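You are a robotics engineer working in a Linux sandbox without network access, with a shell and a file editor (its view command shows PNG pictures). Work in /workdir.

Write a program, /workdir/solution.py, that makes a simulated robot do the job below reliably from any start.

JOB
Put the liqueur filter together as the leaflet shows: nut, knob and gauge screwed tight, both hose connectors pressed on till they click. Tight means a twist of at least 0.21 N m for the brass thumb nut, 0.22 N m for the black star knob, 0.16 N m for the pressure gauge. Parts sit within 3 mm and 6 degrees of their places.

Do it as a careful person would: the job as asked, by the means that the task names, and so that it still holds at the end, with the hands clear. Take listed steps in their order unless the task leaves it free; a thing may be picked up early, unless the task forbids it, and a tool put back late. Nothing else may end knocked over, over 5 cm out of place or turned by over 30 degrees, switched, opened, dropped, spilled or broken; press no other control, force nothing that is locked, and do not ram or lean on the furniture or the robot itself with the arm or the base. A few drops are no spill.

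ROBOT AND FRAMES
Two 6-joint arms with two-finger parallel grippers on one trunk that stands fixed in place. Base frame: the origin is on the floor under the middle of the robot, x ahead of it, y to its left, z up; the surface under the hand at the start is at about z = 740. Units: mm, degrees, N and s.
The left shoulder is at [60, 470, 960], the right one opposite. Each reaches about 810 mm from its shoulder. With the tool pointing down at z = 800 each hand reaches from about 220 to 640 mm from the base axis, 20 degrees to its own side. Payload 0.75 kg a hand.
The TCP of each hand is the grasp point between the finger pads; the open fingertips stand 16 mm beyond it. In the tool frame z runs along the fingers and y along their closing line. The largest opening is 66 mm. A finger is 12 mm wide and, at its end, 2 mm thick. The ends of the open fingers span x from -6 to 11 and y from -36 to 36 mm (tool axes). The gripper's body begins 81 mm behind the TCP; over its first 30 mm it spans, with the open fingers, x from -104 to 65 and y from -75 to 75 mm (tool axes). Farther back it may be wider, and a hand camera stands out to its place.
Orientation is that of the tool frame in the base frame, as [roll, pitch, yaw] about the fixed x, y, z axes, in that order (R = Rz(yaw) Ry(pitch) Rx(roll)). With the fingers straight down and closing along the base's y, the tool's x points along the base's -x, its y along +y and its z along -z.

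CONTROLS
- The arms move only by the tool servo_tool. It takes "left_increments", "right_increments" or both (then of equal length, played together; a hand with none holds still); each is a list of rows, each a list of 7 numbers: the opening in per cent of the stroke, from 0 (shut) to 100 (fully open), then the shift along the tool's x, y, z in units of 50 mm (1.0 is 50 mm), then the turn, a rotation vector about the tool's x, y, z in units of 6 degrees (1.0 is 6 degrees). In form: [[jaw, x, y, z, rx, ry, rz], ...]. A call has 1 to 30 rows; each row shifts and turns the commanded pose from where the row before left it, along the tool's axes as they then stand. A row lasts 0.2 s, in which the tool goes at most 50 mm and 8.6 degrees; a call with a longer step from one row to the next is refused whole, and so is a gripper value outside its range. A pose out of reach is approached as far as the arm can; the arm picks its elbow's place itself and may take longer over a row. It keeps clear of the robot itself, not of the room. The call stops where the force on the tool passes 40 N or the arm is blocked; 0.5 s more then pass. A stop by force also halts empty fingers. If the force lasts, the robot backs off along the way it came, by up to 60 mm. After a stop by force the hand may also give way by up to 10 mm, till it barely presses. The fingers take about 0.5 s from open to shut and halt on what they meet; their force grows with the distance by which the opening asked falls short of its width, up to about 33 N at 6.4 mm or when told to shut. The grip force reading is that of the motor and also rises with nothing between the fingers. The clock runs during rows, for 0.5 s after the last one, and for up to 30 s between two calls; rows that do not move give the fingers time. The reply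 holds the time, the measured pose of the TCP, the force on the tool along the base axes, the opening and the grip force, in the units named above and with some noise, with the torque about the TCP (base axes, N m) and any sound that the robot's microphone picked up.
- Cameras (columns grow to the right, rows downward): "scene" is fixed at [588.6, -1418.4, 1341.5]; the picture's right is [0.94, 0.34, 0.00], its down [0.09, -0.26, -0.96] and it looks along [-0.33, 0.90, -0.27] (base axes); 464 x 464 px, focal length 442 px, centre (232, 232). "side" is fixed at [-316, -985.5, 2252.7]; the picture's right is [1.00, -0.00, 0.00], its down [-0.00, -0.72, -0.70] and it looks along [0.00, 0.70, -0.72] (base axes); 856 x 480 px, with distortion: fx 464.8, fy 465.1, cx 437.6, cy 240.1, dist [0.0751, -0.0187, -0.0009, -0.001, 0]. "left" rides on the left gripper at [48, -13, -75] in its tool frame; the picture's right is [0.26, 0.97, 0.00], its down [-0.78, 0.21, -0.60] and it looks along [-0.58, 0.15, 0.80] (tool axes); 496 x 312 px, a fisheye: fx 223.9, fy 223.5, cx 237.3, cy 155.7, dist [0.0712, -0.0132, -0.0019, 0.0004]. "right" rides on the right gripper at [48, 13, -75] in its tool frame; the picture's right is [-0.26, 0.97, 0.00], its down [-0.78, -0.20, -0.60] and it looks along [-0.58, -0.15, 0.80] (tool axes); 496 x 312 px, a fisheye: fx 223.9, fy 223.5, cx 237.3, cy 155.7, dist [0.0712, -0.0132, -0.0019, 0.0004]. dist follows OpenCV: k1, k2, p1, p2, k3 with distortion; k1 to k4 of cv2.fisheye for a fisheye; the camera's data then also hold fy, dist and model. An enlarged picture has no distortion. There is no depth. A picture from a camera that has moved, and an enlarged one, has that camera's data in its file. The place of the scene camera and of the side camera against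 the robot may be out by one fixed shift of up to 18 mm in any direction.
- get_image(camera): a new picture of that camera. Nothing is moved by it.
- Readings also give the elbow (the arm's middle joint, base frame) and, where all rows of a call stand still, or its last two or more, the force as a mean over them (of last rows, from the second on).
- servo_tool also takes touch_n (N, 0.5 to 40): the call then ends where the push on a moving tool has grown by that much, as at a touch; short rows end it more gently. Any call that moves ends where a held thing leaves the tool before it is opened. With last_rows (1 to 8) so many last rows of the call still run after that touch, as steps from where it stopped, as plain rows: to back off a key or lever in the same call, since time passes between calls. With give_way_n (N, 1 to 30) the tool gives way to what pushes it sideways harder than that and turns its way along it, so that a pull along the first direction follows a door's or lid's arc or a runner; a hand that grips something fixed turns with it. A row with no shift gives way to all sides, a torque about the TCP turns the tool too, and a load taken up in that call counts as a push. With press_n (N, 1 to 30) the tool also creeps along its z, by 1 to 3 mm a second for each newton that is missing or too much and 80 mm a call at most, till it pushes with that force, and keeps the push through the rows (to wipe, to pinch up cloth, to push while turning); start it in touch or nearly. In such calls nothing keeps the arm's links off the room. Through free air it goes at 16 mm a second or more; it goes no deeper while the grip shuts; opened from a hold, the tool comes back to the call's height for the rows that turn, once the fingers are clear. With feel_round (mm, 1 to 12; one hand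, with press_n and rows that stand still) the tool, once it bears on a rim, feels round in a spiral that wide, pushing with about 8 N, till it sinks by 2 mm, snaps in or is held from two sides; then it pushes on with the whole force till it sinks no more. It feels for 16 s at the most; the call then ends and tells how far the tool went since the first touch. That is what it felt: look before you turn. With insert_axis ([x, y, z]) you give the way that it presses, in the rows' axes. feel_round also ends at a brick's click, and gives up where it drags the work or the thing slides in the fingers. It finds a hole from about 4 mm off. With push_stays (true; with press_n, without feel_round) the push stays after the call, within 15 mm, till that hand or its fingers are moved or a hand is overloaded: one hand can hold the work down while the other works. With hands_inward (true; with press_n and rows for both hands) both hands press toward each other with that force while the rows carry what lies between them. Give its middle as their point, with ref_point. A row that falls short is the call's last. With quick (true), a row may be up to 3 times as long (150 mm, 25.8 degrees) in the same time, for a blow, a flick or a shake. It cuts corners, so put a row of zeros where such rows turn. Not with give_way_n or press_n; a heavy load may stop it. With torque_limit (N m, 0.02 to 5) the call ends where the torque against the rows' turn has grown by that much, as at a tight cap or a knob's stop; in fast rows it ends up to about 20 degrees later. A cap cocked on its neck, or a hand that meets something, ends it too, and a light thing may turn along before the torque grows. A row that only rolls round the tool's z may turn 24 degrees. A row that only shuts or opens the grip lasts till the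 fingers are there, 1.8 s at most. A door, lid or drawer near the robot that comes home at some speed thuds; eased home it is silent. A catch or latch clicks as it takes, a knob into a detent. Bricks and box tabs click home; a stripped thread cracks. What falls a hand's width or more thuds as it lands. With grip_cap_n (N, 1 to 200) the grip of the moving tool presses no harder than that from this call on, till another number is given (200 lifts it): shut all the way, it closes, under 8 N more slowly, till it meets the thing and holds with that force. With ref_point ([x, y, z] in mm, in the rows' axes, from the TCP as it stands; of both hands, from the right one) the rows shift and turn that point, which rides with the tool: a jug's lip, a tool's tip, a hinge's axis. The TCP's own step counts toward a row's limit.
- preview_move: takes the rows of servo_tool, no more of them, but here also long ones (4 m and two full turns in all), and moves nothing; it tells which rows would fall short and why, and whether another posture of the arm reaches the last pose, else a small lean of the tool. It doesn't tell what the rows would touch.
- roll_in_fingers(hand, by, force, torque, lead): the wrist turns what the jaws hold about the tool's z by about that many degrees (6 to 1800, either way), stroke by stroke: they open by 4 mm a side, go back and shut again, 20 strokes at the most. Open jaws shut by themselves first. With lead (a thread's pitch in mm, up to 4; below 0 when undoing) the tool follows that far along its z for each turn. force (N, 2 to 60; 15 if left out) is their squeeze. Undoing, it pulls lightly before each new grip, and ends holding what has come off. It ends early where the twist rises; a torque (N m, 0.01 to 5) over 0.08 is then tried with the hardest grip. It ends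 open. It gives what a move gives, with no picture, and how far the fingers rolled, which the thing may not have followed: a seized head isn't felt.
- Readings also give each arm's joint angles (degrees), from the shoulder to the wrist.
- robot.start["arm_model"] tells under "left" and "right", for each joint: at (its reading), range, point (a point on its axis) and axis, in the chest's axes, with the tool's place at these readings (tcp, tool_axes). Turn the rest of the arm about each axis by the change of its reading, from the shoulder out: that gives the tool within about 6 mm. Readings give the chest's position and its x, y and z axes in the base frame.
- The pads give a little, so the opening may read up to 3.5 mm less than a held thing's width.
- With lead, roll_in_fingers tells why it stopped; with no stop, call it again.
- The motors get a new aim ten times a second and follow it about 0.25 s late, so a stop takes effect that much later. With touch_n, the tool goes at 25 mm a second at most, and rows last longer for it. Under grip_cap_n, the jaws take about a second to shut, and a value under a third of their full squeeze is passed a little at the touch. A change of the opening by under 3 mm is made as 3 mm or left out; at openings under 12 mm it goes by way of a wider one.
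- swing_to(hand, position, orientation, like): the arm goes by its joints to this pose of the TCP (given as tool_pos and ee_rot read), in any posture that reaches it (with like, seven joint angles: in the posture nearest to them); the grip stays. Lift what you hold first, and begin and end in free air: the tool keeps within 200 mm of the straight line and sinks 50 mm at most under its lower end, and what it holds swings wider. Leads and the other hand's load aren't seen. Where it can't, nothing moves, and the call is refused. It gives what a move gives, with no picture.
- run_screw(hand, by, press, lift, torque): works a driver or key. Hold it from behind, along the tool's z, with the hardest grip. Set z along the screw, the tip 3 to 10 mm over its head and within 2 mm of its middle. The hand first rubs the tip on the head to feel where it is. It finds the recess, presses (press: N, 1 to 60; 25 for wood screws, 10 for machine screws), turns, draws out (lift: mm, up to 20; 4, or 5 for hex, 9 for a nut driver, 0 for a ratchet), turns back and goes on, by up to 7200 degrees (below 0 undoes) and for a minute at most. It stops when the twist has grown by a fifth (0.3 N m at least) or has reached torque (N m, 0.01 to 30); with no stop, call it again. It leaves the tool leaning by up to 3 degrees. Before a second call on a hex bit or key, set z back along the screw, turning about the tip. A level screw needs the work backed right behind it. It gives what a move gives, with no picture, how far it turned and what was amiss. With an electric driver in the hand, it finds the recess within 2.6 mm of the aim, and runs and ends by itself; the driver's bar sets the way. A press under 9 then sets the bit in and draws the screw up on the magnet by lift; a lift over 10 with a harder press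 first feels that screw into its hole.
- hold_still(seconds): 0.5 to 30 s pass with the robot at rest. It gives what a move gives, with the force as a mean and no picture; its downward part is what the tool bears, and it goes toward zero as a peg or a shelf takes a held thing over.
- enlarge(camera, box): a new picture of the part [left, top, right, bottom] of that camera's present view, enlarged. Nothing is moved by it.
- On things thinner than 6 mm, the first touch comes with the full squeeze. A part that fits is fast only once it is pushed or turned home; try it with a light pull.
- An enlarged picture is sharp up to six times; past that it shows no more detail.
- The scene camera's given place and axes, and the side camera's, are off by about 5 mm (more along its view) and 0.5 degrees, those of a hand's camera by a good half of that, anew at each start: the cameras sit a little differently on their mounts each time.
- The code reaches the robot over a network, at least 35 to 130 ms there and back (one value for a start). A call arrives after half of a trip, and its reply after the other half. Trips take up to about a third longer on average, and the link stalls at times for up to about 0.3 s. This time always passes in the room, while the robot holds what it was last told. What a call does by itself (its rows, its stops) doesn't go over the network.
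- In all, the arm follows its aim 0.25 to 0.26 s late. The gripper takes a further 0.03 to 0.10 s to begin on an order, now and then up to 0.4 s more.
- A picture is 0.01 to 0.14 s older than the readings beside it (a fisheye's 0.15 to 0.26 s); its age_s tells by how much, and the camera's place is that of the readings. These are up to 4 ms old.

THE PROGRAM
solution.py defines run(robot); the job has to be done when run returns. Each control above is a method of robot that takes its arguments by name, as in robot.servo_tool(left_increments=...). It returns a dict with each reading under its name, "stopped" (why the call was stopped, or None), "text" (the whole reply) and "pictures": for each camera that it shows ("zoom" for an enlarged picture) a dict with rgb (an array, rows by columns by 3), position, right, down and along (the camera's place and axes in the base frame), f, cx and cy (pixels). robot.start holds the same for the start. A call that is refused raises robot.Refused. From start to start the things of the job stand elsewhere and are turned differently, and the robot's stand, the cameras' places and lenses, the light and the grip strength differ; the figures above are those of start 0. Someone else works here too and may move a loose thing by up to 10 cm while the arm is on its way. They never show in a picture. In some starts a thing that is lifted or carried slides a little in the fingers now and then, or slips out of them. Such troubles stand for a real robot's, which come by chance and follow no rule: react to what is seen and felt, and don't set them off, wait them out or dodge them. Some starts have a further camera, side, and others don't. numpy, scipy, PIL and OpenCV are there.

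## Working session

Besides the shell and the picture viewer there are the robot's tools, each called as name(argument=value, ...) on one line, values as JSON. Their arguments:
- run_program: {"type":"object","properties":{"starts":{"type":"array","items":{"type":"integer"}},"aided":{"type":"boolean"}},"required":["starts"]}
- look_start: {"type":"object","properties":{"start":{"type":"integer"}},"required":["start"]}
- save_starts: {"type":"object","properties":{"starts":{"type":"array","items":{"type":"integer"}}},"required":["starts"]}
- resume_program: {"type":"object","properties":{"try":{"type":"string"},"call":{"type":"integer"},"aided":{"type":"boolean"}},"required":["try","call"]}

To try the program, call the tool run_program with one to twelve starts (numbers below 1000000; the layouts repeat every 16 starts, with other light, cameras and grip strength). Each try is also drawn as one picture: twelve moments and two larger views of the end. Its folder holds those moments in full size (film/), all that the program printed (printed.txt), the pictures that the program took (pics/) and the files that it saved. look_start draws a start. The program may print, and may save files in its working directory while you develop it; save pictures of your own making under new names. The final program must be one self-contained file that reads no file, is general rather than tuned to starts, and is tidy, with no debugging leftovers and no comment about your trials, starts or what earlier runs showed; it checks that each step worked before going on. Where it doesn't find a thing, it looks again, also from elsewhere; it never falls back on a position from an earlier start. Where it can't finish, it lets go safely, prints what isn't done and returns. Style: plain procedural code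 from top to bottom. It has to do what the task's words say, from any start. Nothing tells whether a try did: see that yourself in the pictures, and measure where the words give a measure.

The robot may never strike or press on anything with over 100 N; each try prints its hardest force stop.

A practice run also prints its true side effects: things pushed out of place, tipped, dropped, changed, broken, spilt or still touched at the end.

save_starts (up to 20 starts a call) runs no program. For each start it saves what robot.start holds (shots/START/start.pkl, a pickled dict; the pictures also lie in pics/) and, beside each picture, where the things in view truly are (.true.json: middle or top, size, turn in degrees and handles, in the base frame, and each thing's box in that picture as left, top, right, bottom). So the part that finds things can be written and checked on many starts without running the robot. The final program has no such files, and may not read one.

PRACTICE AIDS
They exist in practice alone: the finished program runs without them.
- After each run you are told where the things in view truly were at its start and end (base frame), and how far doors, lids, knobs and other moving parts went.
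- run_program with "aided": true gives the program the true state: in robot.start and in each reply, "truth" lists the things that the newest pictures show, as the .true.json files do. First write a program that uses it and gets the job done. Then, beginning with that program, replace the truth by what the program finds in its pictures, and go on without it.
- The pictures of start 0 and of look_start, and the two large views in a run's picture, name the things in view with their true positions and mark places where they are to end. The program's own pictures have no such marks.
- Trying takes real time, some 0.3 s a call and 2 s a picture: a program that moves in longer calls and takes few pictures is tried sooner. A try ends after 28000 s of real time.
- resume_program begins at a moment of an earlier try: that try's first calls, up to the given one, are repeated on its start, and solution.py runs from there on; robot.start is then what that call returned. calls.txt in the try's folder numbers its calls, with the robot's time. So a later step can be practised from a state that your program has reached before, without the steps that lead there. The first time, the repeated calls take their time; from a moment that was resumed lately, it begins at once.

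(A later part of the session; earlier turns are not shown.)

```bash
cd /workdir; cat dev/src/s5_parts.py dev/src/s6_plan.py
```

```text
# ---------------------------------------------------------------- the loose parts

BOARD, LOOK, LET_GO = 9.0, 65.0, 9.0
BOARDS = [((125, 120), []), ((125, 85), [(x, y) for x in (-82, 82) for y in (-40, 40)])]


def lathe(rims, walls, solids):
    """A round part's edges: rims (z, radius), walls (z0, z1, r0, r1) and solids (z0, z1, radius)."""
    return shape_of([(0, 0, *rim) for rim in rims], [(0, 0, *wall) for wall in walls], (), [(0, 0, *s) for s in solids])


def knob_shape():
    shape = lathe((), (), [(5.7, 18.0, 17.4), (18.0, 21.0, 14.7)])
    lobes = 1 + 0.05 * np.cos(np.radians(36 * np.arange(60)))
    rims = [circle(r * lobes, z, 60) for z, r in ((5.7, 18.3), (18.0, 18.3), (21.0, 15.5))]
    shape.points = np.vstack(rims)
    shape.tangents = np.vstack([unit(np.roll(rim, -1, 0) - np.roll(rim, 1, 0)) for rim in rims])
    return shape


def washer_skin(height, inner, outer):
    faces = [(z, inner + share * (outer - inner), facing, None) for z, facing in ((height, 90), (0, -90)) for share in (0.3, 0.75)]
    return faces + [(height / 2, outer, 0, None)]


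# bulk: round sections (z0, z1, radius). skin: rings (z, radius, upward slant of the normal, colour if not the part's own).
# signs: patches of colour that give it away (colour, height over the table, radius, z in the part).
# holds: (z, width, offset from the axis, steepest lean, cost). drop: least and most by which it is let go above its place.
RING = Bag(name="ring", shape=lathe([(7.5, 30), (8, 24.4), (0.5, 24)], [], []), bulk=[(0, 8, 30)],
           skin=washer_skin(8, 24, 30), signs=[(None, 12, 30, 4)], two_sided=True, drop=(7, 7),
           holds=[(z, 6, side * 27, 50, cost) for z, cost in ((6.5, 0), (8.0, 0.5), (9.5, 2)) for side in (1, -1)])
DISC = Bag(name="disc", shape=lathe([(9.8, 21.9), (0.3, 21.9), (10, 6.4)], [(1, 9, 22, 22)], [(0, 9.8, 21.8)]), bulk=[(0, 10, 22)],
           skin=washer_skin(10, 6.4, 22), signs=[(None, 15, 22, 7)], two_sided=True, drop=(2, 70),
           holds=[(6.5, 44, 0, 50, 0), (8.0, 44, 0, 50, 0.5), (9.5, 44, 0, 50, 2)])
NUT = Bag(name="nut", shape=lathe([(13, 15.7), (13, 6.4), (0.7, 16)], [(1, 12, 16, 16)], [(0, 12.8, 15.7)]), bulk=[(0, 13, 16)],
          skin=washer_skin(13, 6.4, 16), signs=[(None, 17, 16, 9)], two_sided=True, drop=(4, 4),
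          holds=[(7.5, 32, 0, 50, 0), (10.0, 32, 0, 50, 0.5)])
BELL = Bag(name="bell", shape=lathe([(111, 14), (111, 3.5), (96, 14), (90.7, 28.7), (0, 28.6)], [(96, 111, 14, 14), (0, 90, 28.6, 28.6)],
                                    [(90, 111, 14), (0, 92.5, 28.5)]), bulk=[(0, 92, 28.6), (92, 111, 14)],
           skin=[(111, 10, 90, "steel"), (107, 14, 0, "steel"), (100, 14, 0, "steel"), (94, 19, 75, "steel"), (92, 26, 60, "steel")]
           + [(z, 28.6, 0, "glass") for z in (8, 30, 55, 78)],
           signs=[("steel", 104, 28, 96), ("glass", 34, 32, 45)], two_sided=False, drop=(0, 0),
           holds=[(103.0, 28, 0, 30, 0), (105.5, 28, 0, 60, 0.5)])
KNOB = Bag(name="knob", shape=knob_shape(), bulk=[(0, 6, 13), (6, 21, 19)],
           skin=[(21, 6, 90, None), (21, 14, 80, None), (16, 18, 0, None), (8, 18, 0, None), (5.7, 16, -90, None), (0, 8, -90, "brass")],
           signs=[(None, 22, 18, 14)], two_sided=False, drop=(4, 4), holds=[(12.0, 35.5, 0, 50, 0), (15.0, 35.5, 0, 50, 0.5)])
GAUGE = Bag(name="gauge", shape=lathe([(32, 18.1), (31.2, 19.8), (15.4, 20), (0, 10)], [(15.4, 30, 20, 20), (0, 15, 10, 10)],
                                      [(15.4, 31.2, 19.9), (0, 15.4, 10)]), bulk=[(0, 15, 10), (15, 32, 20)],
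            skin=[(32, 6, 90, "white"), (32, 12, 90, "white"), (28, 20, 0, "steel"), (19, 20, 0, "steel"), (15.4, 17, -90, "steel"),
                  (3, 10, -25, "brass"), (9, 10, -35, "brass")],
            signs=[("white", 36, 19, 30), ("brass", 24, 10, 6)], two_sided=False, drop=(4, 4),
            holds=[(23.0, 40, 0, 60, 0), (27.0, 40, 0, 60, 0.5)])
PLUG = Bag(name="plug", shape=lathe([(0, 10.9), (0, 7.1), (22, 8), (45, 4.0), (45, 2.9)],
                                    [(0, 19, 10.9, 10.9), (19, 22, 10.9, 8), (24, 31, 5.3, 4.1), (31, 38, 5.3, 4.1), (38, 45, 5.3, 4.1)],
                                    [(0, 19, 10.9), (19, 22, 8), (22, 45, 4.1)]), bulk=[(0, 20, 11), (20, 45, 5)],
           skin=[(2, 10.9, 0, None), (10, 10.9, 0, None), (17, 10.9, 0, None), (21, 8.5, 60, None)] + [(z, 4, 0, "steel") for z in (28, 35, 42)],
           signs=[(None, 18, 12, 10)], two_sided=False, drop=(0, 0), holds=[(9.0, 22, 0, 65, 0), (13.0, 22, 0, 65, 0.5)])


def list_parts():
    """The parts in the leaflet's order, each with its place on the base and the height from which it goes on."""
    rows = [("red seal ring", RING, "coral", (0, 0, PLATE), ROD_TOP + 12)]
    for k, colour in enumerate(("sky", "brown", "sky", "yellow", "sky", "white", "sky")):
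        name = "blue spacer disc" if colour == "sky" else colour + " filter pad"
        rows.append((name, DISC, colour, (0, 0, BOSS + 10 * k), ROD_TOP + 12))
    rows += [("brass thumb nut", NUT, "brass", (0, 0, BOSS + 70), ROD_TOP + 12),
             ("clear filter bell", BELL, "steel", (0, 0, PLATE + 8), ROD_TOP + 12),
             ("black star knob", KNOB, "black", (0, 0, PLATE + 119), ROD_TOP + 12),
             ("pressure gauge", GAUGE, "white", (*STUD, PLATE), PLATE + 35)]
    rows += [(colour + " hose connector", PLUG, colour, (*NIPPLE[colour], PLATE), PLATE + 35) for colour in NIPPLE]
    return [Bag(name=name, kind=kind, colour=colour, place=np.array(place, float), hover=hover, T=None, fitted=False)
            for name, kind, colour, place, hover in rows]
# ---------------------------------------------------------------- room to move

def surface(bulk):
    """Points all over a stack of round sections (z0, z1, radius)."""
    rings = [circle(r, z, 3 + r) for z0, z1, r in bulk for z in np.linspace(z0, z1, int(2 + (z1 - z0) / 7))]
    return np.vstack(rings + [circle(r / 2, z1, 5) for _, z1, r in bulk if r > 9])


def flat_blocks():
    """The boards and the base's plate, each as its pose, half length, half width and height."""
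    return [(board.T, *board.half, BOARD) for board in S.boards] + ([] if S.base is None else [(S.base, 90, 57.5, PLATE)])


def surroundings(without=None):
    """What the hands have to keep off: points on the parts and on the pins and pegs, and blocks."""
    points = [carry(part.T, surface(part.kind.bulk)) for part in S.parts if part is not without and part.T is not None]
    points += [carry(board.T, surface([(BOARD, BOARD + 9, 3.5)]) + [x, y, 0]) for board in S.boards for x, y in board.pegs]
    blocks = flat_blocks() + [(upright([-40, 0, TABLE]), 215, 580, 95)]
    if any(part.T is None and part.kind is BELL for part in S.parts):
        blocks.append((upright([450, 0, TABLE]), 260, 900, ROD_TOP + 5))
    if S.base is not None:
        points.append(carry(S.base, surface([(PLATE + 5, BOSS, 22), (BOSS, SHOULDER, 4.8), (SHOULDER, ROD_TOP, 2.7)])))
        points += [carry(S.base, surface([(PLATE + 4, PLATE + 12, 4.7)]) + [x, y, 0]) for x, y in (STUD, *NIPPLE.values())]
    return Bag(points=np.vstack(points + [np.zeros((0, 3))]), blocks=blocks)


def outside(*overs):
    """Distance from a box, given by how far a point lies beyond each pair of its faces."""
    return np.sqrt(sum(np.maximum(over, 0) ** 2 for over in overs)) + np.minimum(np.maximum.reduce(overs), 0)


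def off_hand(arm, p, inner, outer):
    """Distance of points (tool frame) from the hand, with the fingers anywhere between two openings."""
    x, y, z = p[..., 0], abs(p[..., 1]), p[..., 2]
    back = 16 - z
    finger = outside(abs(back - 48) - 48, 0.94 * (abs(x - 2) - np.clip(6 + 0.365 * back, 6, 30)),
                     np.maximum(inner / 2 - y, 0.96 * (y - outer / 2 - np.clip(2.5 + 0.28 * back, 2.5, 22))))
    rail = outside(abs(x) - 21, y - 75, abs(z + 94) - 13)
    wrist = outside(abs(x + 10) - 45, y - 35, abs(z + 175) - 70)
    camera = length(p - np.float32([53, -14.5 * arm.side, -82])) - 12.5
    stalk = outside(abs(x - 35) - 15, y - 18, abs(z + 92) - 6)
    dummy = outside(abs(0.906 * (x + 87.4) - 0.423 * (z + 115)) - 21, y - 21, abs(0.423 * (x + 87.4) + 0.906 * (z + 115)) - 12)
    return np.minimum.reduce([finger, rail, wrist, camera, stalk, dummy])


def hand_points(arm, inner, outer):
    """Points along the hand's edges."""
    points = [[2 + a * min(6 + 0.365 * back, 30), b * y, 16 - back] for back in (0, 4, 9, 15, 24, 40, 63)
              for y in (inner / 2, outer / 2 + 2.5 + 0.28 * back) for a in (1, -1) for b in (1, -1)]
    points += [[x, y, z] for x in (21, -21) for y in (-75, -38, 0, 38, 75) for z in (-81, -107)]
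    points += [[x, y, z] for x, z in ((-101.5, -96), (-111.5, -117), (35, -150), (35, -235), (-45, -235)) for y in (-21, 21)]
    return np.vstack([points, [53, -14.5 * arm.side, -82] + 12.5 * unit([[1, 0, 0], [1, 0, 0.5], [1, 0, 1], [0.5, 0, 1], [0, 0, 1]])])


def off_blocks(room, p):
    high, short = p[..., 2] - TABLE, np.interp(p[..., 1], GRID[0, :, 1], S.back) - 6 - p[..., 0]
    gaps = [high, outside(short, high - 92), np.maximum(short, 0.45 * high + 0.9 * short), 740 - p[..., 0]]
    for T, half_x, half_y, top in room.blocks:
        local = (p - T[:3, 3]) @ T[:3, :3]
        gaps.append(outside(abs(local[..., 0]) - half_x, abs(local[..., 1]) - half_y, local[..., 2] - top))
    return np.minimum.reduce(gaps)


def clearance(arm, room, poses, inner, outer):
    """The least gap around the hand at each pose. Fingertips may come closer to a flat top than the rest."""
    edges = hand_points(arm, inner, outer)
    gaps = (off_blocks(room, carry(poses, edges)) + np.clip(edges[:, 2] / 8 + 1, -4, 3)).min(-1)
    centres = backed(poses, 70)[:, :3, 3]
    low, high = centres.min(0) - 150, centres.max(0) + 150
    near = room.points[((room.points > low) & (room.points < high)).all(1)]
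    if len(near):
        gaps = np.minimum(gaps, off_hand(arm, carry(inverse(poses), near).astype(np.float32), inner, outer).min(-1))
    return gaps


def path_cost(arm, room, path, inner, outer, least=4.0):
    """Rates several candidate paths at once; path holds one stack of poses for each of their stations."""
    joints = [joints_for(arm, poses) for poses in path]
    cost = np.max([strain(q) for q in joints], axis=0) + np.where(np.ptp(joints, axis=0)[:, 3:].max(1) > 60, np.inf, 0)
    gaps = np.full(len(cost), np.inf)
    for poses in path:
        live = np.isfinite(cost) & (gaps >= least)
        if live.any():
            gaps[live] = np.minimum(gaps[live], clearance(arm, room, poses[live], inner, outer))
    return np.where(gaps >= least, cost + (np.maximum(11 - gaps, 0) / 4.5) ** 2, np.inf)


def load_clearance(room, kind, poses):
    """The least gap around a carried part at each of its poses."""
    gaps = off_blocks(room, carry(poses, surface(kind.bulk))).min(-1)
    if len(room.points):
        local = carry(inverse(poses), room.points)
        for z0, z1, r in kind.bulk:
            gaps = np.minimum(gaps, outside(length(local[..., :2]) - r, abs(local[..., 2] - (z0 + z1) / 2) - (z1 - z0) / 2).min(-1))
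    return gaps


def travel(arm, goal, **options):
    """Goes to a pose in free air by the joints, arching as high over the things on the table as is needed."""
    room, start, end = surroundings(arm.held), arm.q, joints_for(arm, goal)
    share = np.linspace(0, 1, 201)[:, None]
    best = None
    for lift in (0, 4, 8, 13, 19, 26, 34):
        ramp = min(0.3, lift / (2 * lift + abs(end - start)[:3].max() + 1e-6)) + 1e-6
        path = (start + (end - start) * np.clip((share - 0.7 * ramp) / (1 - 1.4 * ramp), 0, 1)
                + lift * np.clip(np.minimum(share, 1 - share) / ramp, 0, 1) * [0, -1, 0.55, 0, 0.3, 0])
        path = np.clip(path, np.minimum(JOINT_LOW, np.minimum(start, end)), np.maximum(JOINT_HIGH, np.maximum(start, end)))
        poses = forward(arm, path[::4] + arm.fix[:6])
        gaps = clearance(arm, room, poses, arm.width, arm.width)
        if arm.held:
            gaps = np.minimum(gaps, load_clearance(room, arm.held.kind, poses @ arm.G))
        away = [length(poses[:, :3, 3] - poses[k, :3, 3]) for k in (0, -1)]
        spare = (gaps - np.minimum(25, np.minimum(gaps[0] + 0.1 * away[0], gaps[-1] + 0.1 * away[1]) - 4)).min()
        if best is None or spare > best[0]:
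            best = spare, path
        if spare >= 0:
            break
    if best[0] < -15:
        raise Trouble("no free way was found for the arm")
    poses, joints, last = forward(arm, best[1]), [], arm.read
    for k in range(1, len(poses)):
        far, wide = gap(last, poses[k + 1]) if k + 1 < len(poses) else (99, 99)
        if far > (30 if arm.held else 38) or wide > 7:
            joints.append(best[1][k])
            last = poses[k]
    return follow(arm, joints, 45.0, **options)


def park(arm):
    goal = pose(pointing(0, 5), [290, 500 * arm.side, 1010])
    if gap(tool(arm), goal)[0] > 40:
        travel(arm, goal, rest=0)


def take_turn(arm):
    """Gets the other hand out of the way."""
    park(other(arm))


# ---------------------------------------------------------------- choosing grips

HEADINGS = np.arange(0.0, 360.0, 7.5)
DETOUR = 9.0


def grips(kind):
    """Ways to hold a part, best first. G is the part's pose in the tool's frame."""
    found = []
    for arm in S.arms:
        for z, width, aside, steepest, cost in kind.holds:
            for lean in np.arange(-steepest, steepest + 1, 5.0):
                R = pointing(0, lean)
                G = inverse(pose(R, [0, 0, z] - R @ [2, aside * arm.side, 12]))
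                found.append(Bag(arm=arm, G=G, lean=lean, width=width, opening=min(width + 24, STROKE),
                                 cost=cost + (lean / 22) ** 2 + 0.02 * max(lean, 0)))
    return sorted(found, key=lambda grip: grip.cost)


def around(T, G, headings=HEADINGS):
    """Tool poses that hold a round part at T, from all sides."""
    return T @ pose(about_z(headings), 0) @ inverse(G)


def best_of(poses, cost):
    k = int(np.argmin(cost))
    return Bag(T=poses[k], cost=cost[k]) if np.isfinite(cost[k]) else None


def way_to_take(part, T, grip, room):
    headings = HEADINGS
    if part.kind is KNOB:
        headings = (60 * np.arange(6)[:, None] + [-8, 0, 8]).ravel()
    poses = around(T, grip.G, headings)
    path = [poses, backed(poses, 12), backed(poses, 30), backed(poses, LOOK), shifted(poses, 20 * UP), shifted(poses, 55 * UP)]
    cost = path_cost(grip.arm, room, path, grip.width - 2, grip.opening)
    return best_of(poses, cost + (poses[:, 2, 1] / 0.25) ** 2)


def way_to_put(T, rise, grip, G, room, headings=HEADINGS):
    """The best way to lower a held part to T from that far above, let go of it and come back up."""
    poses = around(T, G, headings)
    path = [shifted(poses, up * UP) for up in np.linspace(0, rise, int(2 + rise / 14))]
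    return best_of(poses, path_cost(grip.arm, room, path, grip.width - 2, min(grip.width + LET_GO, STROKE)))


def way_to_fit(part, grip, G, room):
    """As way_to_put, at the part's place on the base; a part on the rod may be let go above its place."""
    x, y, z = part.place
    for drop in np.arange(part.kind.drop[0], max(part.kind.drop[0], min(part.kind.drop[1], 103 - z)) + 1, 6.0):
        way = way_to_put(S.base @ upright([x, y, z + drop]), part.hover - z - drop, grip, G, room)
        if way and (way.cost < 3 or drop + 6 > min(part.kind.drop[1], 103 - z)):
            way.drop, way.cost = drop, way.cost + drop / 60
            return way
    return None


def turning_arc(arm, room, T, G, width):
    """The longest run of headings over which the hand can turn a part at T."""
    headings = np.arange(0.0, 360.0, 3.0)
    poses = around(T, G, headings)
    cost = path_cost(arm, room, [poses, shifted(poses, -4 * UP), shifted(poses, 15 * UP)], width - 2, width + 9, 3.0)
    q = joints_for(arm, poses)
    linked = np.isfinite(cost + np.roll(cost, 1)) & (abs(q - np.roll(q, 1, 0)).max(1) < 12)
    best, run = (0, 0), 0
    for k in range(2 * len(headings)):
        run = min(run + 1, len(headings) - 1) if linked[k % len(headings)] else 0
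        best = max(best, (run, k))
    return 3.0 * best[1] - 3.0 * best[0], 3.0 * best[1]


def cheapest(options, *legs):
    """The grip for which all legs together cost least, with the way for each leg."""
    best = None
    for grip in options:
        ways, cost = [], grip.cost
        for leg in legs:
            if best and cost >= best.cost:
                break
            ways.append(leg(grip))
            cost += ways[-1].cost if ways[-1] else np.inf
            if not ways[-1]:
                break
        if cost < (best.cost if best else np.inf):
            best = Bag(grip=grip, ways=ways, cost=cost)
    return best


def remembered(leg):
    known = {}
    return lambda grip: known[id(grip)] if id(grip) in known else known.setdefault(id(grip), leg(grip))


def free_spots(part, room):
    """Flat, open places on the table or a board, the handiest for both arms first."""
    spots = np.array([[x, y, TABLE] for x in np.arange(275.0, 600, 15) for y in np.arange(-450.0, 451, 15)])
    radius = max(r for _, _, r in part.kind.bulk)
    space = np.full(len(spots), 90.0)
    for T, half_x, half_y, top in room.blocks:
        local = (spots - T[:3, 3]) @ T[:3, :3]
        beyond = outside(abs(local[:, 0]) - half_x, abs(local[:, 1]) - half_y)
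        if top == BOARD:
            spots[beyond < 0, 2] += BOARD
            beyond = np.where(abs(beyond) > radius + 8, 40 + abs(beyond), 0)
        space = np.minimum(space, beyond)
    space = np.minimum(space, length(spots[:, None, :2] - room.points[::3, :2]).min(1))
    reach = np.max([length(spots[:, :2] - arm.shoulder[:2]) for arm in S.arms], axis=0)
    cost = np.where(space > radius + 22, reach - 2 * space, np.inf)
    chosen = []
    for k in np.argsort(cost):
        if np.isfinite(cost[k]) and all(length(spots[k] - spot) > 70 for spot in chosen):
            chosen.append(spots[k])
    return chosen[:7]


def plan_carry(part, shunned=()):
    """How to take a part and where to bring it: to its place, or to a spot from where another grip gets it there."""
    room, options = surroundings(part), grips(part.kind)
    take = remembered(lambda grip: way_to_take(part, part.T, grip, room))
    fit_on = remembered(lambda grip: way_to_fit(part, grip, grip.G, room))
    firsts = [grip for grip in options if (grip.arm.name, grip.lean) not in shunned]
    best = cheapest(firsts, take, fit_on)
    if best:
        best.stop = None
        if best.cost < DETOUR + 3:
            return best
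    stops = [upright(spot) for spot in free_spots(part, room)]
    if angle(part.T[:3, 2], UP) > 60 and not best:
        radius = max(r for _, _, r in part.kind.bulk)
        stops += [pose(about_z(way) @ about_y(90), stop[:3, 3] + radius * UP) @ upright([0, 0, -part.kind.bulk[0][1] / 2])
                  for stop in stops[:3] for way in range(0, 360, 45)]
    for k, stop in enumerate(stops):
        if best and (best.stop is not None and k > 2 or best.cost < DETOUR):
            break
        first = cheapest(firsts, take, lambda grip: way_to_put(stop, 40, grip, grip.G, room))
        second = first and cheapest(options, fit_on, lambda grip: way_to_take(part, stop, grip, room))
        if second and (not best or first.cost + second.cost + DETOUR < best.cost):
            best = Bag(grip=first.grip, ways=first.ways, cost=first.cost + second.cost + DETOUR, stop=stop)
    if not best:
        raise Trouble("no way was found to take it and bring it to its place")
    return best
```

```bash
cd /workdir; cat dev/src/s7_find.py; cat dev/c7.py dev/c8.py dev/off.py dev/devhooks.py dev/t_common.py dev/t_sv.py dev/mk.sh dev/build.py
```

```text
# ---------------------------------------------------------------- finding things

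# Middle and spread of log(red / green) and log(green / blue), then the range of log(green).
COLOURS = {"sky": (-0.61, -0.47, 0.2, 0.12, 3.5, 6), "blue": (-0.6, -0.75, 0.3, 0.22, 2.5, 6), "red": (1.1, 0.05, 0.35, 0.12, 2.5, 6),
           "coral": (0.8, 0.21, 0.22, 0.1, 3, 6), "brown": (0.315, 0.35, 0.035, 0.06, 3.5, 4.9), "yellow": (0.14, 0.64, 0.06, 0.1, 4, 6),
           "brass": (0.22, 0.9, 0.12, 0.2, 3.3, 6), "white": (0.01, 0.015, 0.055, 0.07, 4.85, 6), "steel": (0.01, 0, 0.07, 0.1, 4, 6),
           "black": (0, -0.03, 0.12, 0.15, 0, 4.35), "glass": (0.01, 0.15, 0.065, 0.1, 3.8, 5.1),
           "board": (0.12, 0.26, 0.045, 0.07, 4.4, 6), "table": (0.23, 0.35, 0.055, 0.08, 3.8, 6)}
CELL = 4.0
GRID = np.stack(np.meshgrid(np.arange(170, 780, CELL), np.arange(-680, 680, CELL), TABLE, indexing="ij"), -1)[:, :, 0]


def likeness(tone, colour):
    u, v, u_spread, v_spread, dark, bright = np.float32(colour).T
    lit = np.clip(1 + np.minimum(tone[..., 2] - dark, bright - tone[..., 2]) / 0.2, 0, 1)
    return lit * np.exp(-0.5 * (((tone[..., 0] - u) / u_spread) ** 2 + ((tone[..., 1] - v) / v_spread) ** 2))


def tones_at(pic, points):
    """The colours that a picture shows at some points, and whether it shows them at all."""
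    if pic.tone is None:
        r, g, b = np.log(cv2.GaussianBlur(pic.rgb.astype(np.float32), (0, 0), 0.9) / pic.arm.tint + 6).transpose(2, 0, 1)
        pic.tone = np.dstack([r - g, g - b, g])
    uv = pixels(pic, points)
    seen = in_sight(pic, uv)
    at = np.where(seen[..., None], uv, 0).astype(int)
    return pic.tone[at[..., 1], at[..., 0]], seen


def colour_map(pics, colours, height):
    """How much of the colours the pictures show over each cell of the table, and how well they see the cell."""
    total, weights, points = 0, 0, GRID + height * UP
    for pic in pics:
        tone, seen = tones_at(pic, points)
        weight = seen * unit(pic.T[:3, 3] - points)[..., 2] ** 5
        total, weights = total + weight * sum(likeness(tone, COLOURS[colour]) for colour in colours), weights + weight
    return np.float32(total / (weights + 0.02)), weights


def colour_fit(pics, part, poses):
    """For each pose: how far the part's colours show where they should, less how far they show beside it."""
    z, r, slant, colours = zip(*part.kind.skin)
    points = np.vstack([circle(radius, level, 12) @ about_z(11 * k) for k, (level, radius) in enumerate(zip(z, r))])
    slant = np.radians(np.repeat(slant, 12))[:, None]
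    normals = unit(points * [1, 1, 0]) * np.cos(slant) + UP * np.sin(slant)
    colours = np.repeat([COLOURS[colour or part.colour] for colour in colours], 12, 0)
    wall = slant[:, 0] == 0
    points, normals, colours = (np.vstack([a, a[wall] + b]) for a, b in ((points, 4 * normals[wall]), (normals, 0), (colours, 0)))
    on = np.arange(len(points)) < len(wall)
    world, sums = carry(poses, points), 0
    for pic in pics:
        facing = (unit(carry(inverse(poses), pic.T[:3, 3])[:, None] - points) * normals).sum(-1)
        tone, seen = tones_at(pic, world)
        weight = seen * np.where(on, np.clip(2.5 * facing - 0.2, 0, 1), abs(facing) < 0.4)
        match = weight * likeness(tone, colours)
        sums = sums + np.array([match @ on, weight @ on, match @ ~on, weight @ ~on])
    return sums[0] / (sums[1] + 2) - 0.6 * (sums[2] + 0.3) / (sums[3] + 2)


def rested(part, poses):
    """The poses, raised or lowered till the part touches the table, a board or the base."""
    points = carry(poses, np.vstack([circle(r, z, 12) for z0, z1, r in part.kind.bulk for z in (z0, z1)]))
    floor = np.full(points.shape[:-1], TABLE)
    for T, half_x, half_y, top in flat_blocks():
        local = abs(carry(inverse(T), points))
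        floor[(local[..., 0] < half_x - 2) & (local[..., 1] < half_y - 2)] = TABLE + top
    return shifted(poses, (floor - points[..., 2]).max(-1)[:, None] * UP)


def middle_of(part, T=None):
    return carry(part.T if T is None else T, [0, 0, part.kind.bulk[-1][1] / 2])


def best_views(pics, part, T, count):
    points = carry(T, surface(part.kind.bulk))
    worth = [in_sight(pic, pixels(pic, points)).mean() ** 2 * unit(pic.T[:3, 3] - points.mean(0))[2] ** 3 for pic in pics]
    return [pics[k] for k in np.argsort(worth)[::-1][:count] if worth[k] > max(0.03, 0.2 * max(worth))]


def poses_at(pics, part, seed, anchor):
    """A few different poses near a seed that suit the colours in the pictures."""
    rng = np.random.default_rng(0)
    tilts = np.r_[np.zeros(30), rng.uniform(5, 35, 90), np.full(100, 90), rng.uniform(75, 105, 60), rng.uniform(150, 180, 20)]
    R = about_z(rng.uniform(0, 360, 300)) @ about_y(tilts)
    poses = rested(part, pose(R, seed + rng.normal(0, 4, (300, 3)) - anchor * R[..., 2]))
    scores, kept = colour_fit(pics, part, poses), []
    for k in np.argsort(-scores):
        if len(kept) < 4 and all(poses[k, :3, 2] @ T[:3, 2] < 0.96 for T in kept):
            kept.append(poses[k])
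    kept = np.array(kept)
    for spread in (4, 3, 2.5, 2, 1.5, 1):
        turn, shift = rng.normal(0, spread, (2, 30, 3)) * (np.arange(30) > 0)[:, None] * (rng.random((2, 30, 1)) < 0.7)
        R = Rotation.from_rotvec(2 * turn, degrees=True).as_matrix() @ kept[:, None, :3, :3]
        trials = rested(part, pose(R, carry(kept, [0, 0, anchor])[:, None] + shift - anchor * R[..., 2]).reshape(-1, 4, 4))
        scores = colour_fit(pics, part, trials).reshape(len(kept), -1)
        kept, best = trials[30 * np.arange(len(kept)) + scores.argmax(1)], scores.max(1)
    return kept[best > max(0.25, best.max() - 0.2)]


def fit_part(pics, part, T, spans, doubt):
    """Fits a part to edges; its merit also takes in the colours."""
    centre = upright([0, 0, part.kind.bulk[-1][1] / 2])
    if part.kind.two_sided and T[2, 2] < 0:
        T = T @ centre @ pose(about_y(180), 0) @ inverse(centre)
    spins = (0, 20, 40) if part.kind is KNOB else (0,)
    seen = max((fit(pics, part.kind.shape, T @ pose(about_z(spin), 0), spans, doubt) for spin in spins), key=lambda seen: seen.score)
    seen.colour = float(colour_fit(pics, part, seen.T[None])[0])
    seen.merit = seen.score * max(seen.colour, 0) * min(1, seen.count / 30)
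    return seen


def search(pics, part, near=None, seeds=4):
    """The places where the pictures show such a part, the best first."""
    found = []
    for colour, height, radius, anchor in part.kind.signs:
        share, _ = colour_map(pics, [colour or part.colour], height)
        far = CELL * length(np.indices((31, 31)).T - 15.0)
        inside, beside = far < radius + 1, (far > radius + 4) & (far < radius + 16)
        response = cv2.filter2D(share, -1, inside / inside.sum() - beside / beside.sum())
        if near is not None:
            response *= length(GRID[..., :2] - near[:2]) < 150
        for _ in range(seeds):
            seed = GRID.reshape(-1, 3)[response.argmax()]
            if response.max() < 0.08:
                break
            response *= length(GRID - seed) > radius + 12
            views = best_views(pics, part, upright(seed + (height - anchor) * UP), 3)
            fits = [fit_part(views, part, T, (4, 3, 2, 1.5), (8, 8, 8, 5, 5, 3)) for T in poses_at(views, part, seed, anchor)] if views else []
            if fits:
                found.append(max(fits, key=lambda seen: seen.merit))
    return sorted(found, key=lambda seen: -seen.merit)


def cover(pics, points):
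    """Blots a known thing out of the pictures."""
    for pic in pics:
        local = carry(inverse(pic.T), points)
        if local[:, 2].min() > 10:
            hull = cv2.convexHull(np.clip(project(pic, local), -3000, 3000).astype(np.int32))
            pic.covered = cv2.fillConvexPoly(pic.covered.astype(np.uint8), hull, 1) > 0


def cover_part(pics, part):
    for section in part.kind.bulk:
        cover(pics, carry(part.T, surface([section])))


def cover_known(pics, without=None):
    cover(pics, carry(S.base, surface([(PLATE, ROD_TOP, 6)])))
    for x, y in NIPPLE.values():
        cover(pics, carry(S.base, circle(16, PLATE, 16) + [x, y, 0]))
    for part in S.parts:
        if part is not without and part.T is not None:
            cover_part(pics, part)


def find_boards(pics):
    """The two boards, by their paler wood and then by their edges."""
    S.boards = []
    pale = colour_map(pics, ["board"], BOARD)[0] - colour_map(pics, ["table"], BOARD)[0]
    for (half_x, half_y), pegs in BOARDS:
        best, offsets = None, CELL * (np.indices((91, 91)).transpose(1, 2, 0) - 45.0)
        for yaw in range(-88, 90, 4):
            local = abs(offsets @ about_z(yaw)[:2, :2])
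            kernel = (local[..., 0] < half_x) & (local[..., 1] < half_y)
            response = cv2.filter2D(pale, -1, kernel / kernel.sum(), borderType=cv2.BORDER_CONSTANT)
            if best is None or response.max() > best[0]:
                best = response.max(), pose(about_z(yaw), GRID.reshape(-1, 3)[response.argmax()])
        if best[0] > 0.15:
            corners = [(x * half_x, y * half_y, BOARD) for x, y in ((-1, -1), (1, -1), (1, 1), (-1, 1))]
            shape = shape_of(lines=[(corners[k - 1], corners[k]) for k in range(4)])
            views = sorted(pics, key=lambda pic: length(pic.T[:3, 3] - best[1][:3, 3]))[:8]
            T = fit(views, shape, best[1], (8, 6, 4, 3, 2), (0.01, 0.01, 4, 8, 8, 0.01)).T
            S.boards.append(Bag(T=T, half=(half_x, half_y), pegs=pegs))
            local = abs(carry(inverse(T), GRID))
            pale[(local[..., 0] < half_x) & (local[..., 1] < half_y)] = -1


def map_table(pics):
    """Where the table is bare, and how far back it is before the leaflet and other things begin."""
    cover(pics, carry(S.base, [[x, y, z] for x in (-92, 92) for y in (-60, 60) for z in (0, PLATE)]))
    wood, weights = colour_map(pics, ["table", "board"], 2)
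    S.bare = cv2.medianBlur(np.uint8((wood > 0.3) | (weights < 0.02) & (GRID[..., 0] > 330)), 5) > 0
    clutter = cv2.morphologyEx(np.uint8(~S.bare), cv2.MORPH_OPEN, np.ones((5, 5), np.uint8))
    clutter[(GRID[..., 0] < 540) | (abs(GRID[..., 1]) > 620)] = 0
    clutter[-8:] = 1
    _, labels = cv2.connectedComponents(clutter)
    near_edge = S.bare[GRID[:, 0, 0] < 400].mean(0) > 0.2
    back, y = np.where(near_edge, GRID[(labels == labels[-1, 0]).argmax(0), 0, 0], 750), GRID[0, :, 1]
    S.back = (back + abs(y[:, None] - y)).min(1)


def spot_parts(pics):
    """Looks for all parts whose places aren't known."""
    cover_known(pics)
    for kind in (BELL, PLUG, RING, KNOB, NUT, GAUGE, DISC):
        for colour in COLOURS:
            missing = [part for part in S.parts if part.kind is kind and part.colour == colour and part.T is None]
            for seen in search(pics, missing[0], seeds=len(missing) + 3) if missing else []:
                centre = middle_of(missing[0], seen.T) if missing else None
                if missing and seen.merit > 0.2 and all(length(middle_of(part) - centre) > 18 for part in S.parts if part.T is not None):
                    missing[0].T, missing[0].seen = seen.T, seen
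                    cover_part(pics, missing.pop(0))
from off import *
import glob,time
for n in sys.argv[1:] or [f[3:5] for f in sorted(glob.glob('sv/*.pkl'))]:
    D=load_sv(f'sv/{n}.pkl'); P=[unslim(d) for d in D['survey']]; t=time.time()
    B=[t for t in D['truth'].values() if t['name']=='filter base'][0]; M=S.base@inverse(base_pose(*B['centre'][:2],B['yaw']))
    find_boards(P); spot_parts(P); map_table(P); out=f'{n} {time.time()-t:.0f}s'
    for b in S.boards:
        tt=min([t for t in D['truth'].values() if 'board' in t['name']],key=lambda t:abs(t['centre'][1]-b.T[1,3])); out+=' B%s'%(b.T[:2,3]-carry(M,tt['centre'])[:2]).round().astype(int)
    for p in S.parts:
        if p.T is None: out+=f' {p.colour[:3]}:NONE'; continue
        tt=min([t for t in D['truth'].values() if t['name']==p.name],key=lambda t:length(t['centre']-middle_of(p)))
        e=middle_of(p)-carry(M,tt['centre']); et=angle(p.T[:3,2],UP)-tt.get('tilt',0)
        out+=f' {p.kind.name[0]}{p.colour[:2]}:{p.seen.merit*100:.0f}'+(f'({length(e[:2]):.0f},{e[2]:.0f},{et:.0f})' if length(e[:2])>4 or abs(e[2])>2 or abs(et)>3.5 else '')
    print(out,flush=True)
    pickle.dump((S.base,S.boards,[p.T for p in S.parts],S.bare,S.back),open(f'sv/w{n}.p','wb'))
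from off import *
ims=[]
for a in sys.argv[1:]:
    n,k=a.split(':'); D=load_sv(f'sv/{n}.pkl'); P=[unslim(d) for d in D['survey']]; find_boards(P); part=S.parts[int(k)]
    T,tilt=true_pose(D,part); V=best_views(P,part,T,3)
    F=search(P,part); near=[f for f in F if length(middle_of(part,f.T)-middle_of(part,T))<25]
    t=fit_part(V,part,T,(4,3,2,1.5),(.1,.1,8,5,5,1))
    print(a,'tilt',tilt,'truth-start',round(t.score,2),round(t.colour,2),'|',[(int(length(middle_of(part,f.T)-middle_of(part,T))),int(angle(f.T[:3,2],UP)),round(f.score,2),round(f.colour,2)) for f in F[:4]])
    for p in (V*3)[:3]: ims.append(crop(p,near[0].T if near else t.T,part,col=(0,255,0) if near else (255,0,255),gain=1.3))
show(ims,6)
import pickle,sys,numpy as np,cv2
import lib
from lib import *
np.set_printoptions(suppress=True,precision=2,linewidth=200)
def restore(arms):
    S.arms=[Bag(**a) for a in arms]; S.stack=0.; S.bell_on=False
def unslim(d):
    p=Bag(**d); p.tone=None; p.arm=[a for a in S.arms if a.name==d['arm']][0]
    p.soft=16*np.sqrt(cv2.GaussianBlur(p.rgb.astype(np.float32),(0,0),0.8)+6); p.covered=finger_mask(p); return p
def big(p,s=2,gain=1): return cv2.resize(np.clip(p.rgb*float(gain),0,255).astype(np.uint8),None,fx=s,fy=s,interpolation=cv2.INTER_CUBIC)
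def dots(im,uv,s=2,col=(0,255,0),r=1.):
    for u in np.atleast_2d(uv):
        if abs(u).max()<5000: cv2.circle(im,(int((u[0]*s-.5)*16),int((u[1]*s-.5)*16)),int(r*16),col,-1,cv2.LINE_AA,4)
def show(ims,cols=3,f='/workdir/dev/v.png'):
    H=max(i.shape[0] for i in ims); W=max(i.shape[1] for i in ims); M=np.zeros((H*((len(ims)+cols-1)//cols),W*min(cols,len(ims)),3),np.uint8)
    for k,i in enumerate(ims): M[H*(k//cols):H*(k//cols)+i.shape[0],W*(k%cols):W*(k%cols)+i.shape[1]]=i
    cv2.imwrite(f,M[...,::-1])
def load_state(path):
    d,n=pickle.load(open('/workdir/runs/'+path,'rb')); vars(S).update(d)
def kept(f):
    d=pickle.load(open(f,'rb')); p=Bag(**d); p.tone=None; a=[a for a in S.arms if a.name==d['arm']][0] if hasattr(S,'arms') else Bag(name=d['arm'],side=1 if d['arm']=='left' else -1,tint=np.ones(3))
    p.arm=Bag(**dict(vars(a),fix=d['fix'],mount=d['mount']))
    lib.touch_up(p) if hasattr(lib,'touch_up') else None
    if not hasattr(p,'soft'): p.soft=16*np.sqrt(cv2.GaussianBlur(p.rgb.astype(np.float32),(0,0),0.8)+6); p.covered=finger_mask(p)
    return p
def load_sv(path):
    D=pickle.load(open(path,'rb')); S.arms=[Bag(**a) for a in D['arms']]; S.stack=0.; S.bell_on=False; S.base=D['base']; S.boards=[]; S.parts=list_parts()
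    for a in S.arms:
        if not hasattr(a,'seat'): a.seat=np.zeros(3)
    return D
def crop(p,T,part,size=230,r=42,col=(0,255,0),gain=1.):
    c=middle_of(part,T); r=max(r,part.kind.bulk[-1][1]*.65); uv=pixels(p,c); h=r*p.f/carry(inverse(p.T),c)[2]; s=size/(2*h)
    M=np.array([[s,0,-(uv[0]-h)*s+(s-1)/2],[0,s,-(uv[1]-h)*s+(s-1)/2]]); im=cv2.warpAffine(np.clip(p.rgb*gain,0,255).astype(np.uint8),M,(size,size),flags=cv2.INTER_CUBIC)
    if col: dots(im,(outline(p,part.kind.shape,T)[1]-uv+h)*s,1,col,.8)
    return im
def true_pose(D,part,k=0):
    B=[t for t in D['truth'].values() if t['name']=='filter base'][0]; M=S.base@inverse(base_pose(*B['centre'][:2],B['yaw']))
    t=[t for t in D['truth'].values() if t['name']==part.name][k]
    return upright(carry(M,t['centre'])-UP*part.kind.bulk[-1][1]/2),t.get('tilt',0)
import pickle, time, os
np.set_printoptions(suppress=True, precision=2, linewidth=200)
def log(*a): print(*a, file=open('log.txt','a'))
def truth(name, reply=None):
    return [t for t in (reply or S.robot.start)['truth'] if t['name'] == name]
def slim(pic):
    return {k: (v.name if k == 'arm' else v) for k, v in vars(pic).items() if k not in ('soft', 'covered', 'tone')}
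class Counted:
    def __init__(s, robot, n=0): s.r, s.n, s.start = robot, n, robot.start
    def __getattr__(s, k):
        f = getattr(s.r, k)
        if k == 'Refused': return f
        def g(*a, **o):
            s.n += 1
            return f(*a, **o)
        return g
def save_state(tag):
    d = {k: v for k, v in vars(S).items() if k != 'robot'}
    pickle.dump((d, S.robot.n), open('state_%s.pkl' % tag, 'wb')); log('STATE', tag, 'call', S.robot.n)
def load_state(robot, path):
    d, n = pickle.load(open('/workdir/runs/' + path, 'rb')); vars(S).update(d); S.robot = Counted(robot, n)
KEPT = []
def keep(tag, pic, **more):
    n = len(KEPT); KEPT.append(tag)
    pickle.dump(dict(slim(pic), tag=tag, fix=pic.arm.fix.copy(), mount=pic.arm.mount, truth=S.reply.get('truth'), **more), open('k%03d_%s.pkl' % (n, tag), 'wb'))
    return pic
def say(tag, arm):
    r = S.reply
    log(tag, 'n', S.robot.n, 't', r['t'], 'stop', r['stopped'], 'pos', tool(arm)[:3, 3], 'F', arm.force, 'T', arm.torque, 'w', arm.width, 'g', r[arm.name + '_gripper_force'],
        {k: v for k, v in r.items() if not k.startswith(('left', 'right', 'chest')) and k not in ('t', 'stopped', 'text', 'pictures', 'truth', 'arm_model')} or '')
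def peek(point, half=60, cam='scene'):
    c = S.fixed[cam]; d = np.array(point, float) - c['position']; z = d @ c['along']
    u, v, h = c['cx'] + c['f'] * (d @ c['right']) / z, c['cy'] + c['f'] * (d @ c['down']) / z, max(c['f'] * half / z, 25)
    r = S.robot.enlarge(camera=cam, box=[int(u - h), int(v - h), int(u + h), int(v + h)])
    return r.get('truth')
def start(robot):
    begin(Counted(robot)); S.fixed={k:{a:b for a,b in v.items() if a!='rgb'} for k,v in robot.start['pictures'].items()}
    S.truth0=robot.start.get('truth')
def ball(p,r): return p+r*np.r_[np.eye(3),-np.eye(3)]
def where(*names):
    T=peek(S.base[:3,3]+UP*80,110)
    for t in T:
        if any(n in t['name'] for n in names): log('   truth',t['name'],t['centre'],t['yaw'],t['tilt'])
def run(robot):
    start(robot); t0=time.time(); D=dict(tips=[],survey=[],wide=[],truth={})
    def note():
        for t in S.reply.get('truth') or []: D['truth'][t['name'],tuple(t['centre'])]=t
    def zoom(arm,box):
        r=S.robot.enlarge(camera=arm.name,box=box)
        for t in r.get('truth') or []: D['truth'][t['name'],tuple(t['centre'])]=t
        return develop(arm,r['pictures']['zoom'])
    D['starts']=[slim(a.open_view) for a in S.arms]
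    find_base([(430,0),(430,130),(430,-130)]); log('base found',S.reply['t'],S.base[:3,3])
    V=calibrate(); log('cal',S.reply['t'],[round(v.miss,1) for v in V])
    D['cal']=[slim(v.pic) for v in V]; D['sight']=[(v.T,v.weights) for v in V]
    for arm in S.arms[::-1]:
        park(other(arm))
        for k,T in enumerate(lookouts(arm)):
            travel(arm,T); D['wide'].append(slim(photo(arm)))
            for u in (40,236): D['survey'].append(slim(zoom(arm,[u,0,u+200,200])))
            if k in (1,4): D['tips'].append(slim(closeup(arm,carry(tool(arm),[[2,y*42,z] for y in (-1,1) for z in (0,16)]))))
    B=[t for t in D['truth'].values() if t['name']=='filter base'][0]
    S.parts=list_parts()
    for arm in S.arms:
        take_turn(arm); set_jaw(arm,6)
        spots=[carry(S.base,[-60,28,PLATE])]
        if length((spots[0]-arm.shoulder)[:2])>575: spots=[]
        spots.append(np.array([250,arm.side*430,TABLE]))
        for p in spots:
            R=pointing(bearing(p-carry(S.base,[0,0,0]))+90,0)
            R=min((R,R@about_z(180)),key=lambda R:strain(joints_for(arm,pose(R,p+UP*60))))
            T=pose(R,p+UP*26)
            if slack(joints_for(arm,T))<0 or clearance(arm,surroundings(),T[None],6,6)[0]<5: log('skip'); continue
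            travel(arm,shifted(T,UP*190)); glide(arm,T,30); settle(arm,T,1); glide(arm,shifted(T,-UP*24),2,free=False,touch_n=4); say('touch',arm)
            log('TIP',arm.name,'plate' if p[2]>750 else 'table',(carry(tool(arm),[3,0,16])[2]-p[2]).round(2),'fix-seat',arm.fix[6:9]-arm.seat)
            glide(arm,shifted(T,UP*190),35)
        set_jaw(arm,66)
    park(S.arms[1]); S.parts=[]
    B=[t for t in D['truth'].values() if t['name']=='filter base'][0]
    print('err',S.base[:2,3]-B['centre'][:2],round(bearing(S.base[:,0])-B['yaw'],2),'t',S.reply['t'],round(time.time()-t0))
    D['arms']=[dict(vars(a),open_view=None) for a in S.arms]; D['base']=S.base
    pickle.dump(D,open('sv.pkl','wb')); save_state('sv')
#!/bin/bash
cd /workdir; cat dev/t_common.py $1 > /tmp/t.py; python3 dev/build.py /tmp/t.py; python3 -m py_compile solution.py
import glob,sys
src=''.join(open(f).read()+'\n\n' for f in sorted(glob.glob('/workdir/dev/src/s*.py'))).rstrip()+'\n'
if len(sys.argv)>1: src+='\n\n'+open('/workdir/dev/devhooks.py').read()+'\n\n'+open(sys.argv[1]).read()
open('/workdir/solution.py','w').write(src)
open('/workdir/dev/lib.py','w').write(''.join(open(f).read()+'\n\n' for f in sorted(glob.glob('/workdir/dev/src/s*.py'))))
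```

View /workdir/start0/pics/000_scene.png

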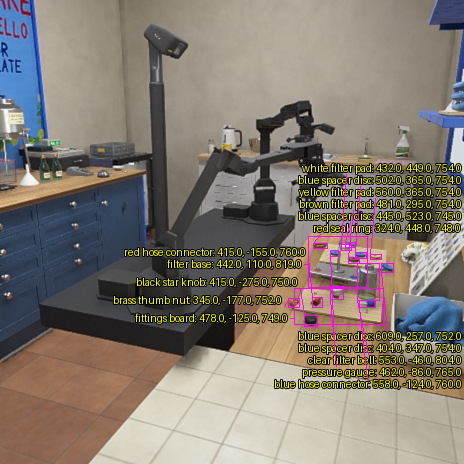

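```bash
cd /workdir; python3 dev/build.py; cd dev; time python3 c7.py; python3 - <<'E'
import pickle,glob
for f in sorted(glob.glob('sv/*.pkl')):
    D=pickle.load(open(f,'rb'))
    print(f[3:5],[(t['name'].split()[-1][:4],round(t['centre'][2]),round(t.get('tilt',0))) for t in D['truth'].values() if any(w in t['name'] for w in ('knob','nut','gauge','bell','connector','ring'))])
E
```

```text
16 5s B[-4  0] B[-1  1] rco:37(4,-1,-5) dsk:43 dbr:38(4,-1,3) dsk:38(4,-1,2) dye:57(5,-2,1) dsk:38(4,-2,3) dwh:37(4,0,2) dsk:36 nbr:45 bst:33(4,-1,1) kbl:32(2,-0,15) gwh:33(3,0,28) pre:36(1,-2,-0) pbl:35(1,-3,0)
17 5s B[-1  0] B[-1  2] rco:39 dsk:56 dbr:48 dsk:53 dye:48 dsk:43(1,1,4) dwh:49 dsk:42 nbr:42 bst:32 kbl:21(3,5,41) gwh:34(330,-0,-7) pre:29 pbl:24
18 5s B[-4 -1] B[-3 -1] rco:41(2,-2,1) dsk:46(2,-2,3) dbr:41(1,-3,1) dsk:45 dye:50(2,-2,1) dsk:38 dwh:32 dsk:23(2,-1,-4) bra:NONE bst:36 kbl:27(3,0,18) gwh:33(4,-1,33) pre:36(2,-3,0) pbl:39(3,-2,-2)
19 5s B[-1  1] B[1 0] rco:55 dsk:64 dbr:49 dsk:63 dye:61 dsk:59 dwh:66 dsk:59 nbr:68 bst:39 kbl:28(1,1,21) gwh:44 pre:40 pbl:34
20 5s B[1 0] B[-1  0] rco:56 dsk:64 dbr:51 dsk:60 dye:68 dsk:57 dwh:46 dsk:55 bra:NONE bst:21 kbl:25(1,0,12) gwh:29(4,-4,0) pre:33 pbl:37
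21 5s B[-3  1] B[-1  1] rco:52 dsk:57 dbr:52 dsk:57 dye:48 dsk:50 dwh:45 dsk:50 nbr:55 bst:28 kbl:24(1,5,37) gwh:40(3,0,25) pre:29(1,-1,4) pbl:33
23 5s B[ 0 -2] B[-1  0] rco:53 dsk:54 dbr:51 dsk:52 dye:47 dsk:51 dwh:55 dsk:37(2,2,2) nbr:58 bst:33 kbl:22(2,5,31) gwh:31(3,-2,12) pre:34 pbl:36(1,-0,6)
24 5s B[-1  1] B[1 0] rco:34 dsk:55(1,-2,1) dbr:48 dsk:54(3,-4,2) dye:64(2,-3,1) dsk:41(2,-4,-0) dwh:55(2,-3,-0) dsk:32 nbr:48 bst:30 kbl:26(3,0,18) gwh:34(3,1,19) pre:33 pbl:41
25 5s B[-4  0] B[0 0] rco:51 dsk:56 dbr:57(1,-2,0) dsk:52(2,-2,1) dye:60(2,-2,1) dsk:52 dwh:55 dsk:49 nbr:67 bst:53(511,-6,50) kbl:22(1,2,35) gwh:28(3,-1,22) pre:35(1,-2,1) pbl:50(1,-2,-1)
26 5s B[-3 -1] B[ 0 -1] rco:55 dsk:66 dbr:65 dsk:64(2,-3,-0) dye:68 dsk:61 dwh:60(4,-2,1) dsk:60(3,-2,1) nbr:60 bst:32(475,-3,33) kbl:45 whi:NONE pre:34(2,-2,0) pbl:31
28 5s B[-3  1] B[-2  0] rco:46(2,-2,1) dsk:52(2,-2,1) dbr:49(2,-2,1) dsk:48(3,-2,0) dye:56 dsk:39 dwh:47 dsk:29(3,-1,8) nbr:53 bst:40 kbl:22(1,6,45) gwh:37(2,0,14) pre:34 pbl:39(0,-2,0)
30 6s B[-1  0] B[-1  0] rco:55 dsk:63 dbr:47 dsk:59 dye:61 dsk:59 dwh:36(0,4,15) dsk:54 nbr:59 ste:NONE kbl:42 gwh:29(4,-1,29) pre:22(0,-2,3) pbl:34
31 6s B[0 1] B[-5  0] rco:45 dsk:56 dbr:51 dsk:51 dye:56 dsk:49 dwh:52 dsk:41 nbr:50 bst:26 bla:NONE gwh:26(5,4,35) pre:32(4,1,2) pbl:27(5,0,-4)
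16 [('ring', 748, 9), ('bell', 804, 0), ('nut', 752, 26), ('knob', 750, 0), ('gaug', 765, 0), ('conn', 760, 90), ('conn', 760, 90)]
17 [('ring', 753, 0), ('bell', 804, 0), ('nut', 752, 21), ('knob', 750, 0), ('gaug', 760, 92), ('conn', 760, 90), ('conn', 751, 90)]
18 [('ring', 753, 0), ('bell', 804, 0), ('nut', 752, 22), ('knob', 759, 0), ('gaug', 765, 0), ('conn', 760, 90), ('conn', 760, 90)]
19 [('ring', 753, 0), ('bell', 804, 0), ('nut', 755, 0), ('knob', 759, 0), ('gaug', 765, 0), ('conn', 760, 90), ('conn', 760, 90)]
20 [('ring', 753, 0), ('bell', 768, 90), ('nut', 755, 0), ('knob', 755, 31), ('gaug', 765, 0), ('conn', 760, 90), ('conn', 760, 90)]
21 [('ring', 749, 10), ('bell', 804, 0), ('nut', 755, 0), ('knob', 759, 0), ('gaug', 765, 0), ('conn', 750, 95), ('conn', 751, 90)]
23 [('ring', 753, 0), ('bell', 804, 0), ('nut', 753, 32), ('knob', 750, 0), ('gaug', 765, 0), ('conn', 760, 90), ('conn', 753, 83)]
24 [('ring', 753, 0), ('bell', 804, 0), ('nut', 755, 0), ('knob', 750, 0), ('gaug', 765, 0), ('conn', 760, 90), ('conn', 760, 90)]
25 [('ring', 753, 0), ('bell', 804, 0), ('nut', 755, 0), ('knob', 750, 0), ('gaug', 765, 0), ('conn', 753, 84), ('conn', 760, 90)]
26 [('ring', 753, 0), ('bell', 804, 0), ('nut', 755, 0), ('knob', 750, 0), ('gaug', 765, 0), ('conn', 760, 90), ('conn', 751, 90)]
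28 [('ring', 753, 0), ('bell', 804, 0), ('nut', 752, 25), ('knob', 750, 0), ('gaug', 765, 0), ('conn', 760, 90), ('conn', 751, 90)]
30 [('ring', 753, 0), ('bell', 768, 90), ('nut', 755, 0), ('knob', 759, 0), ('gaug', 765, 0), ('conn', 760, 90), ('conn', 750, 95)]
31 [('ring', 749, 10), ('bell', 804, 0), ('nut', 755, 0), ('knob', 750, 0), ('gaug', 765, 0), ('conn', 751, 90), ('conn', 760, 90)]
real	1m12.004s
user	1m10.932s
sys	0m0.594s
```

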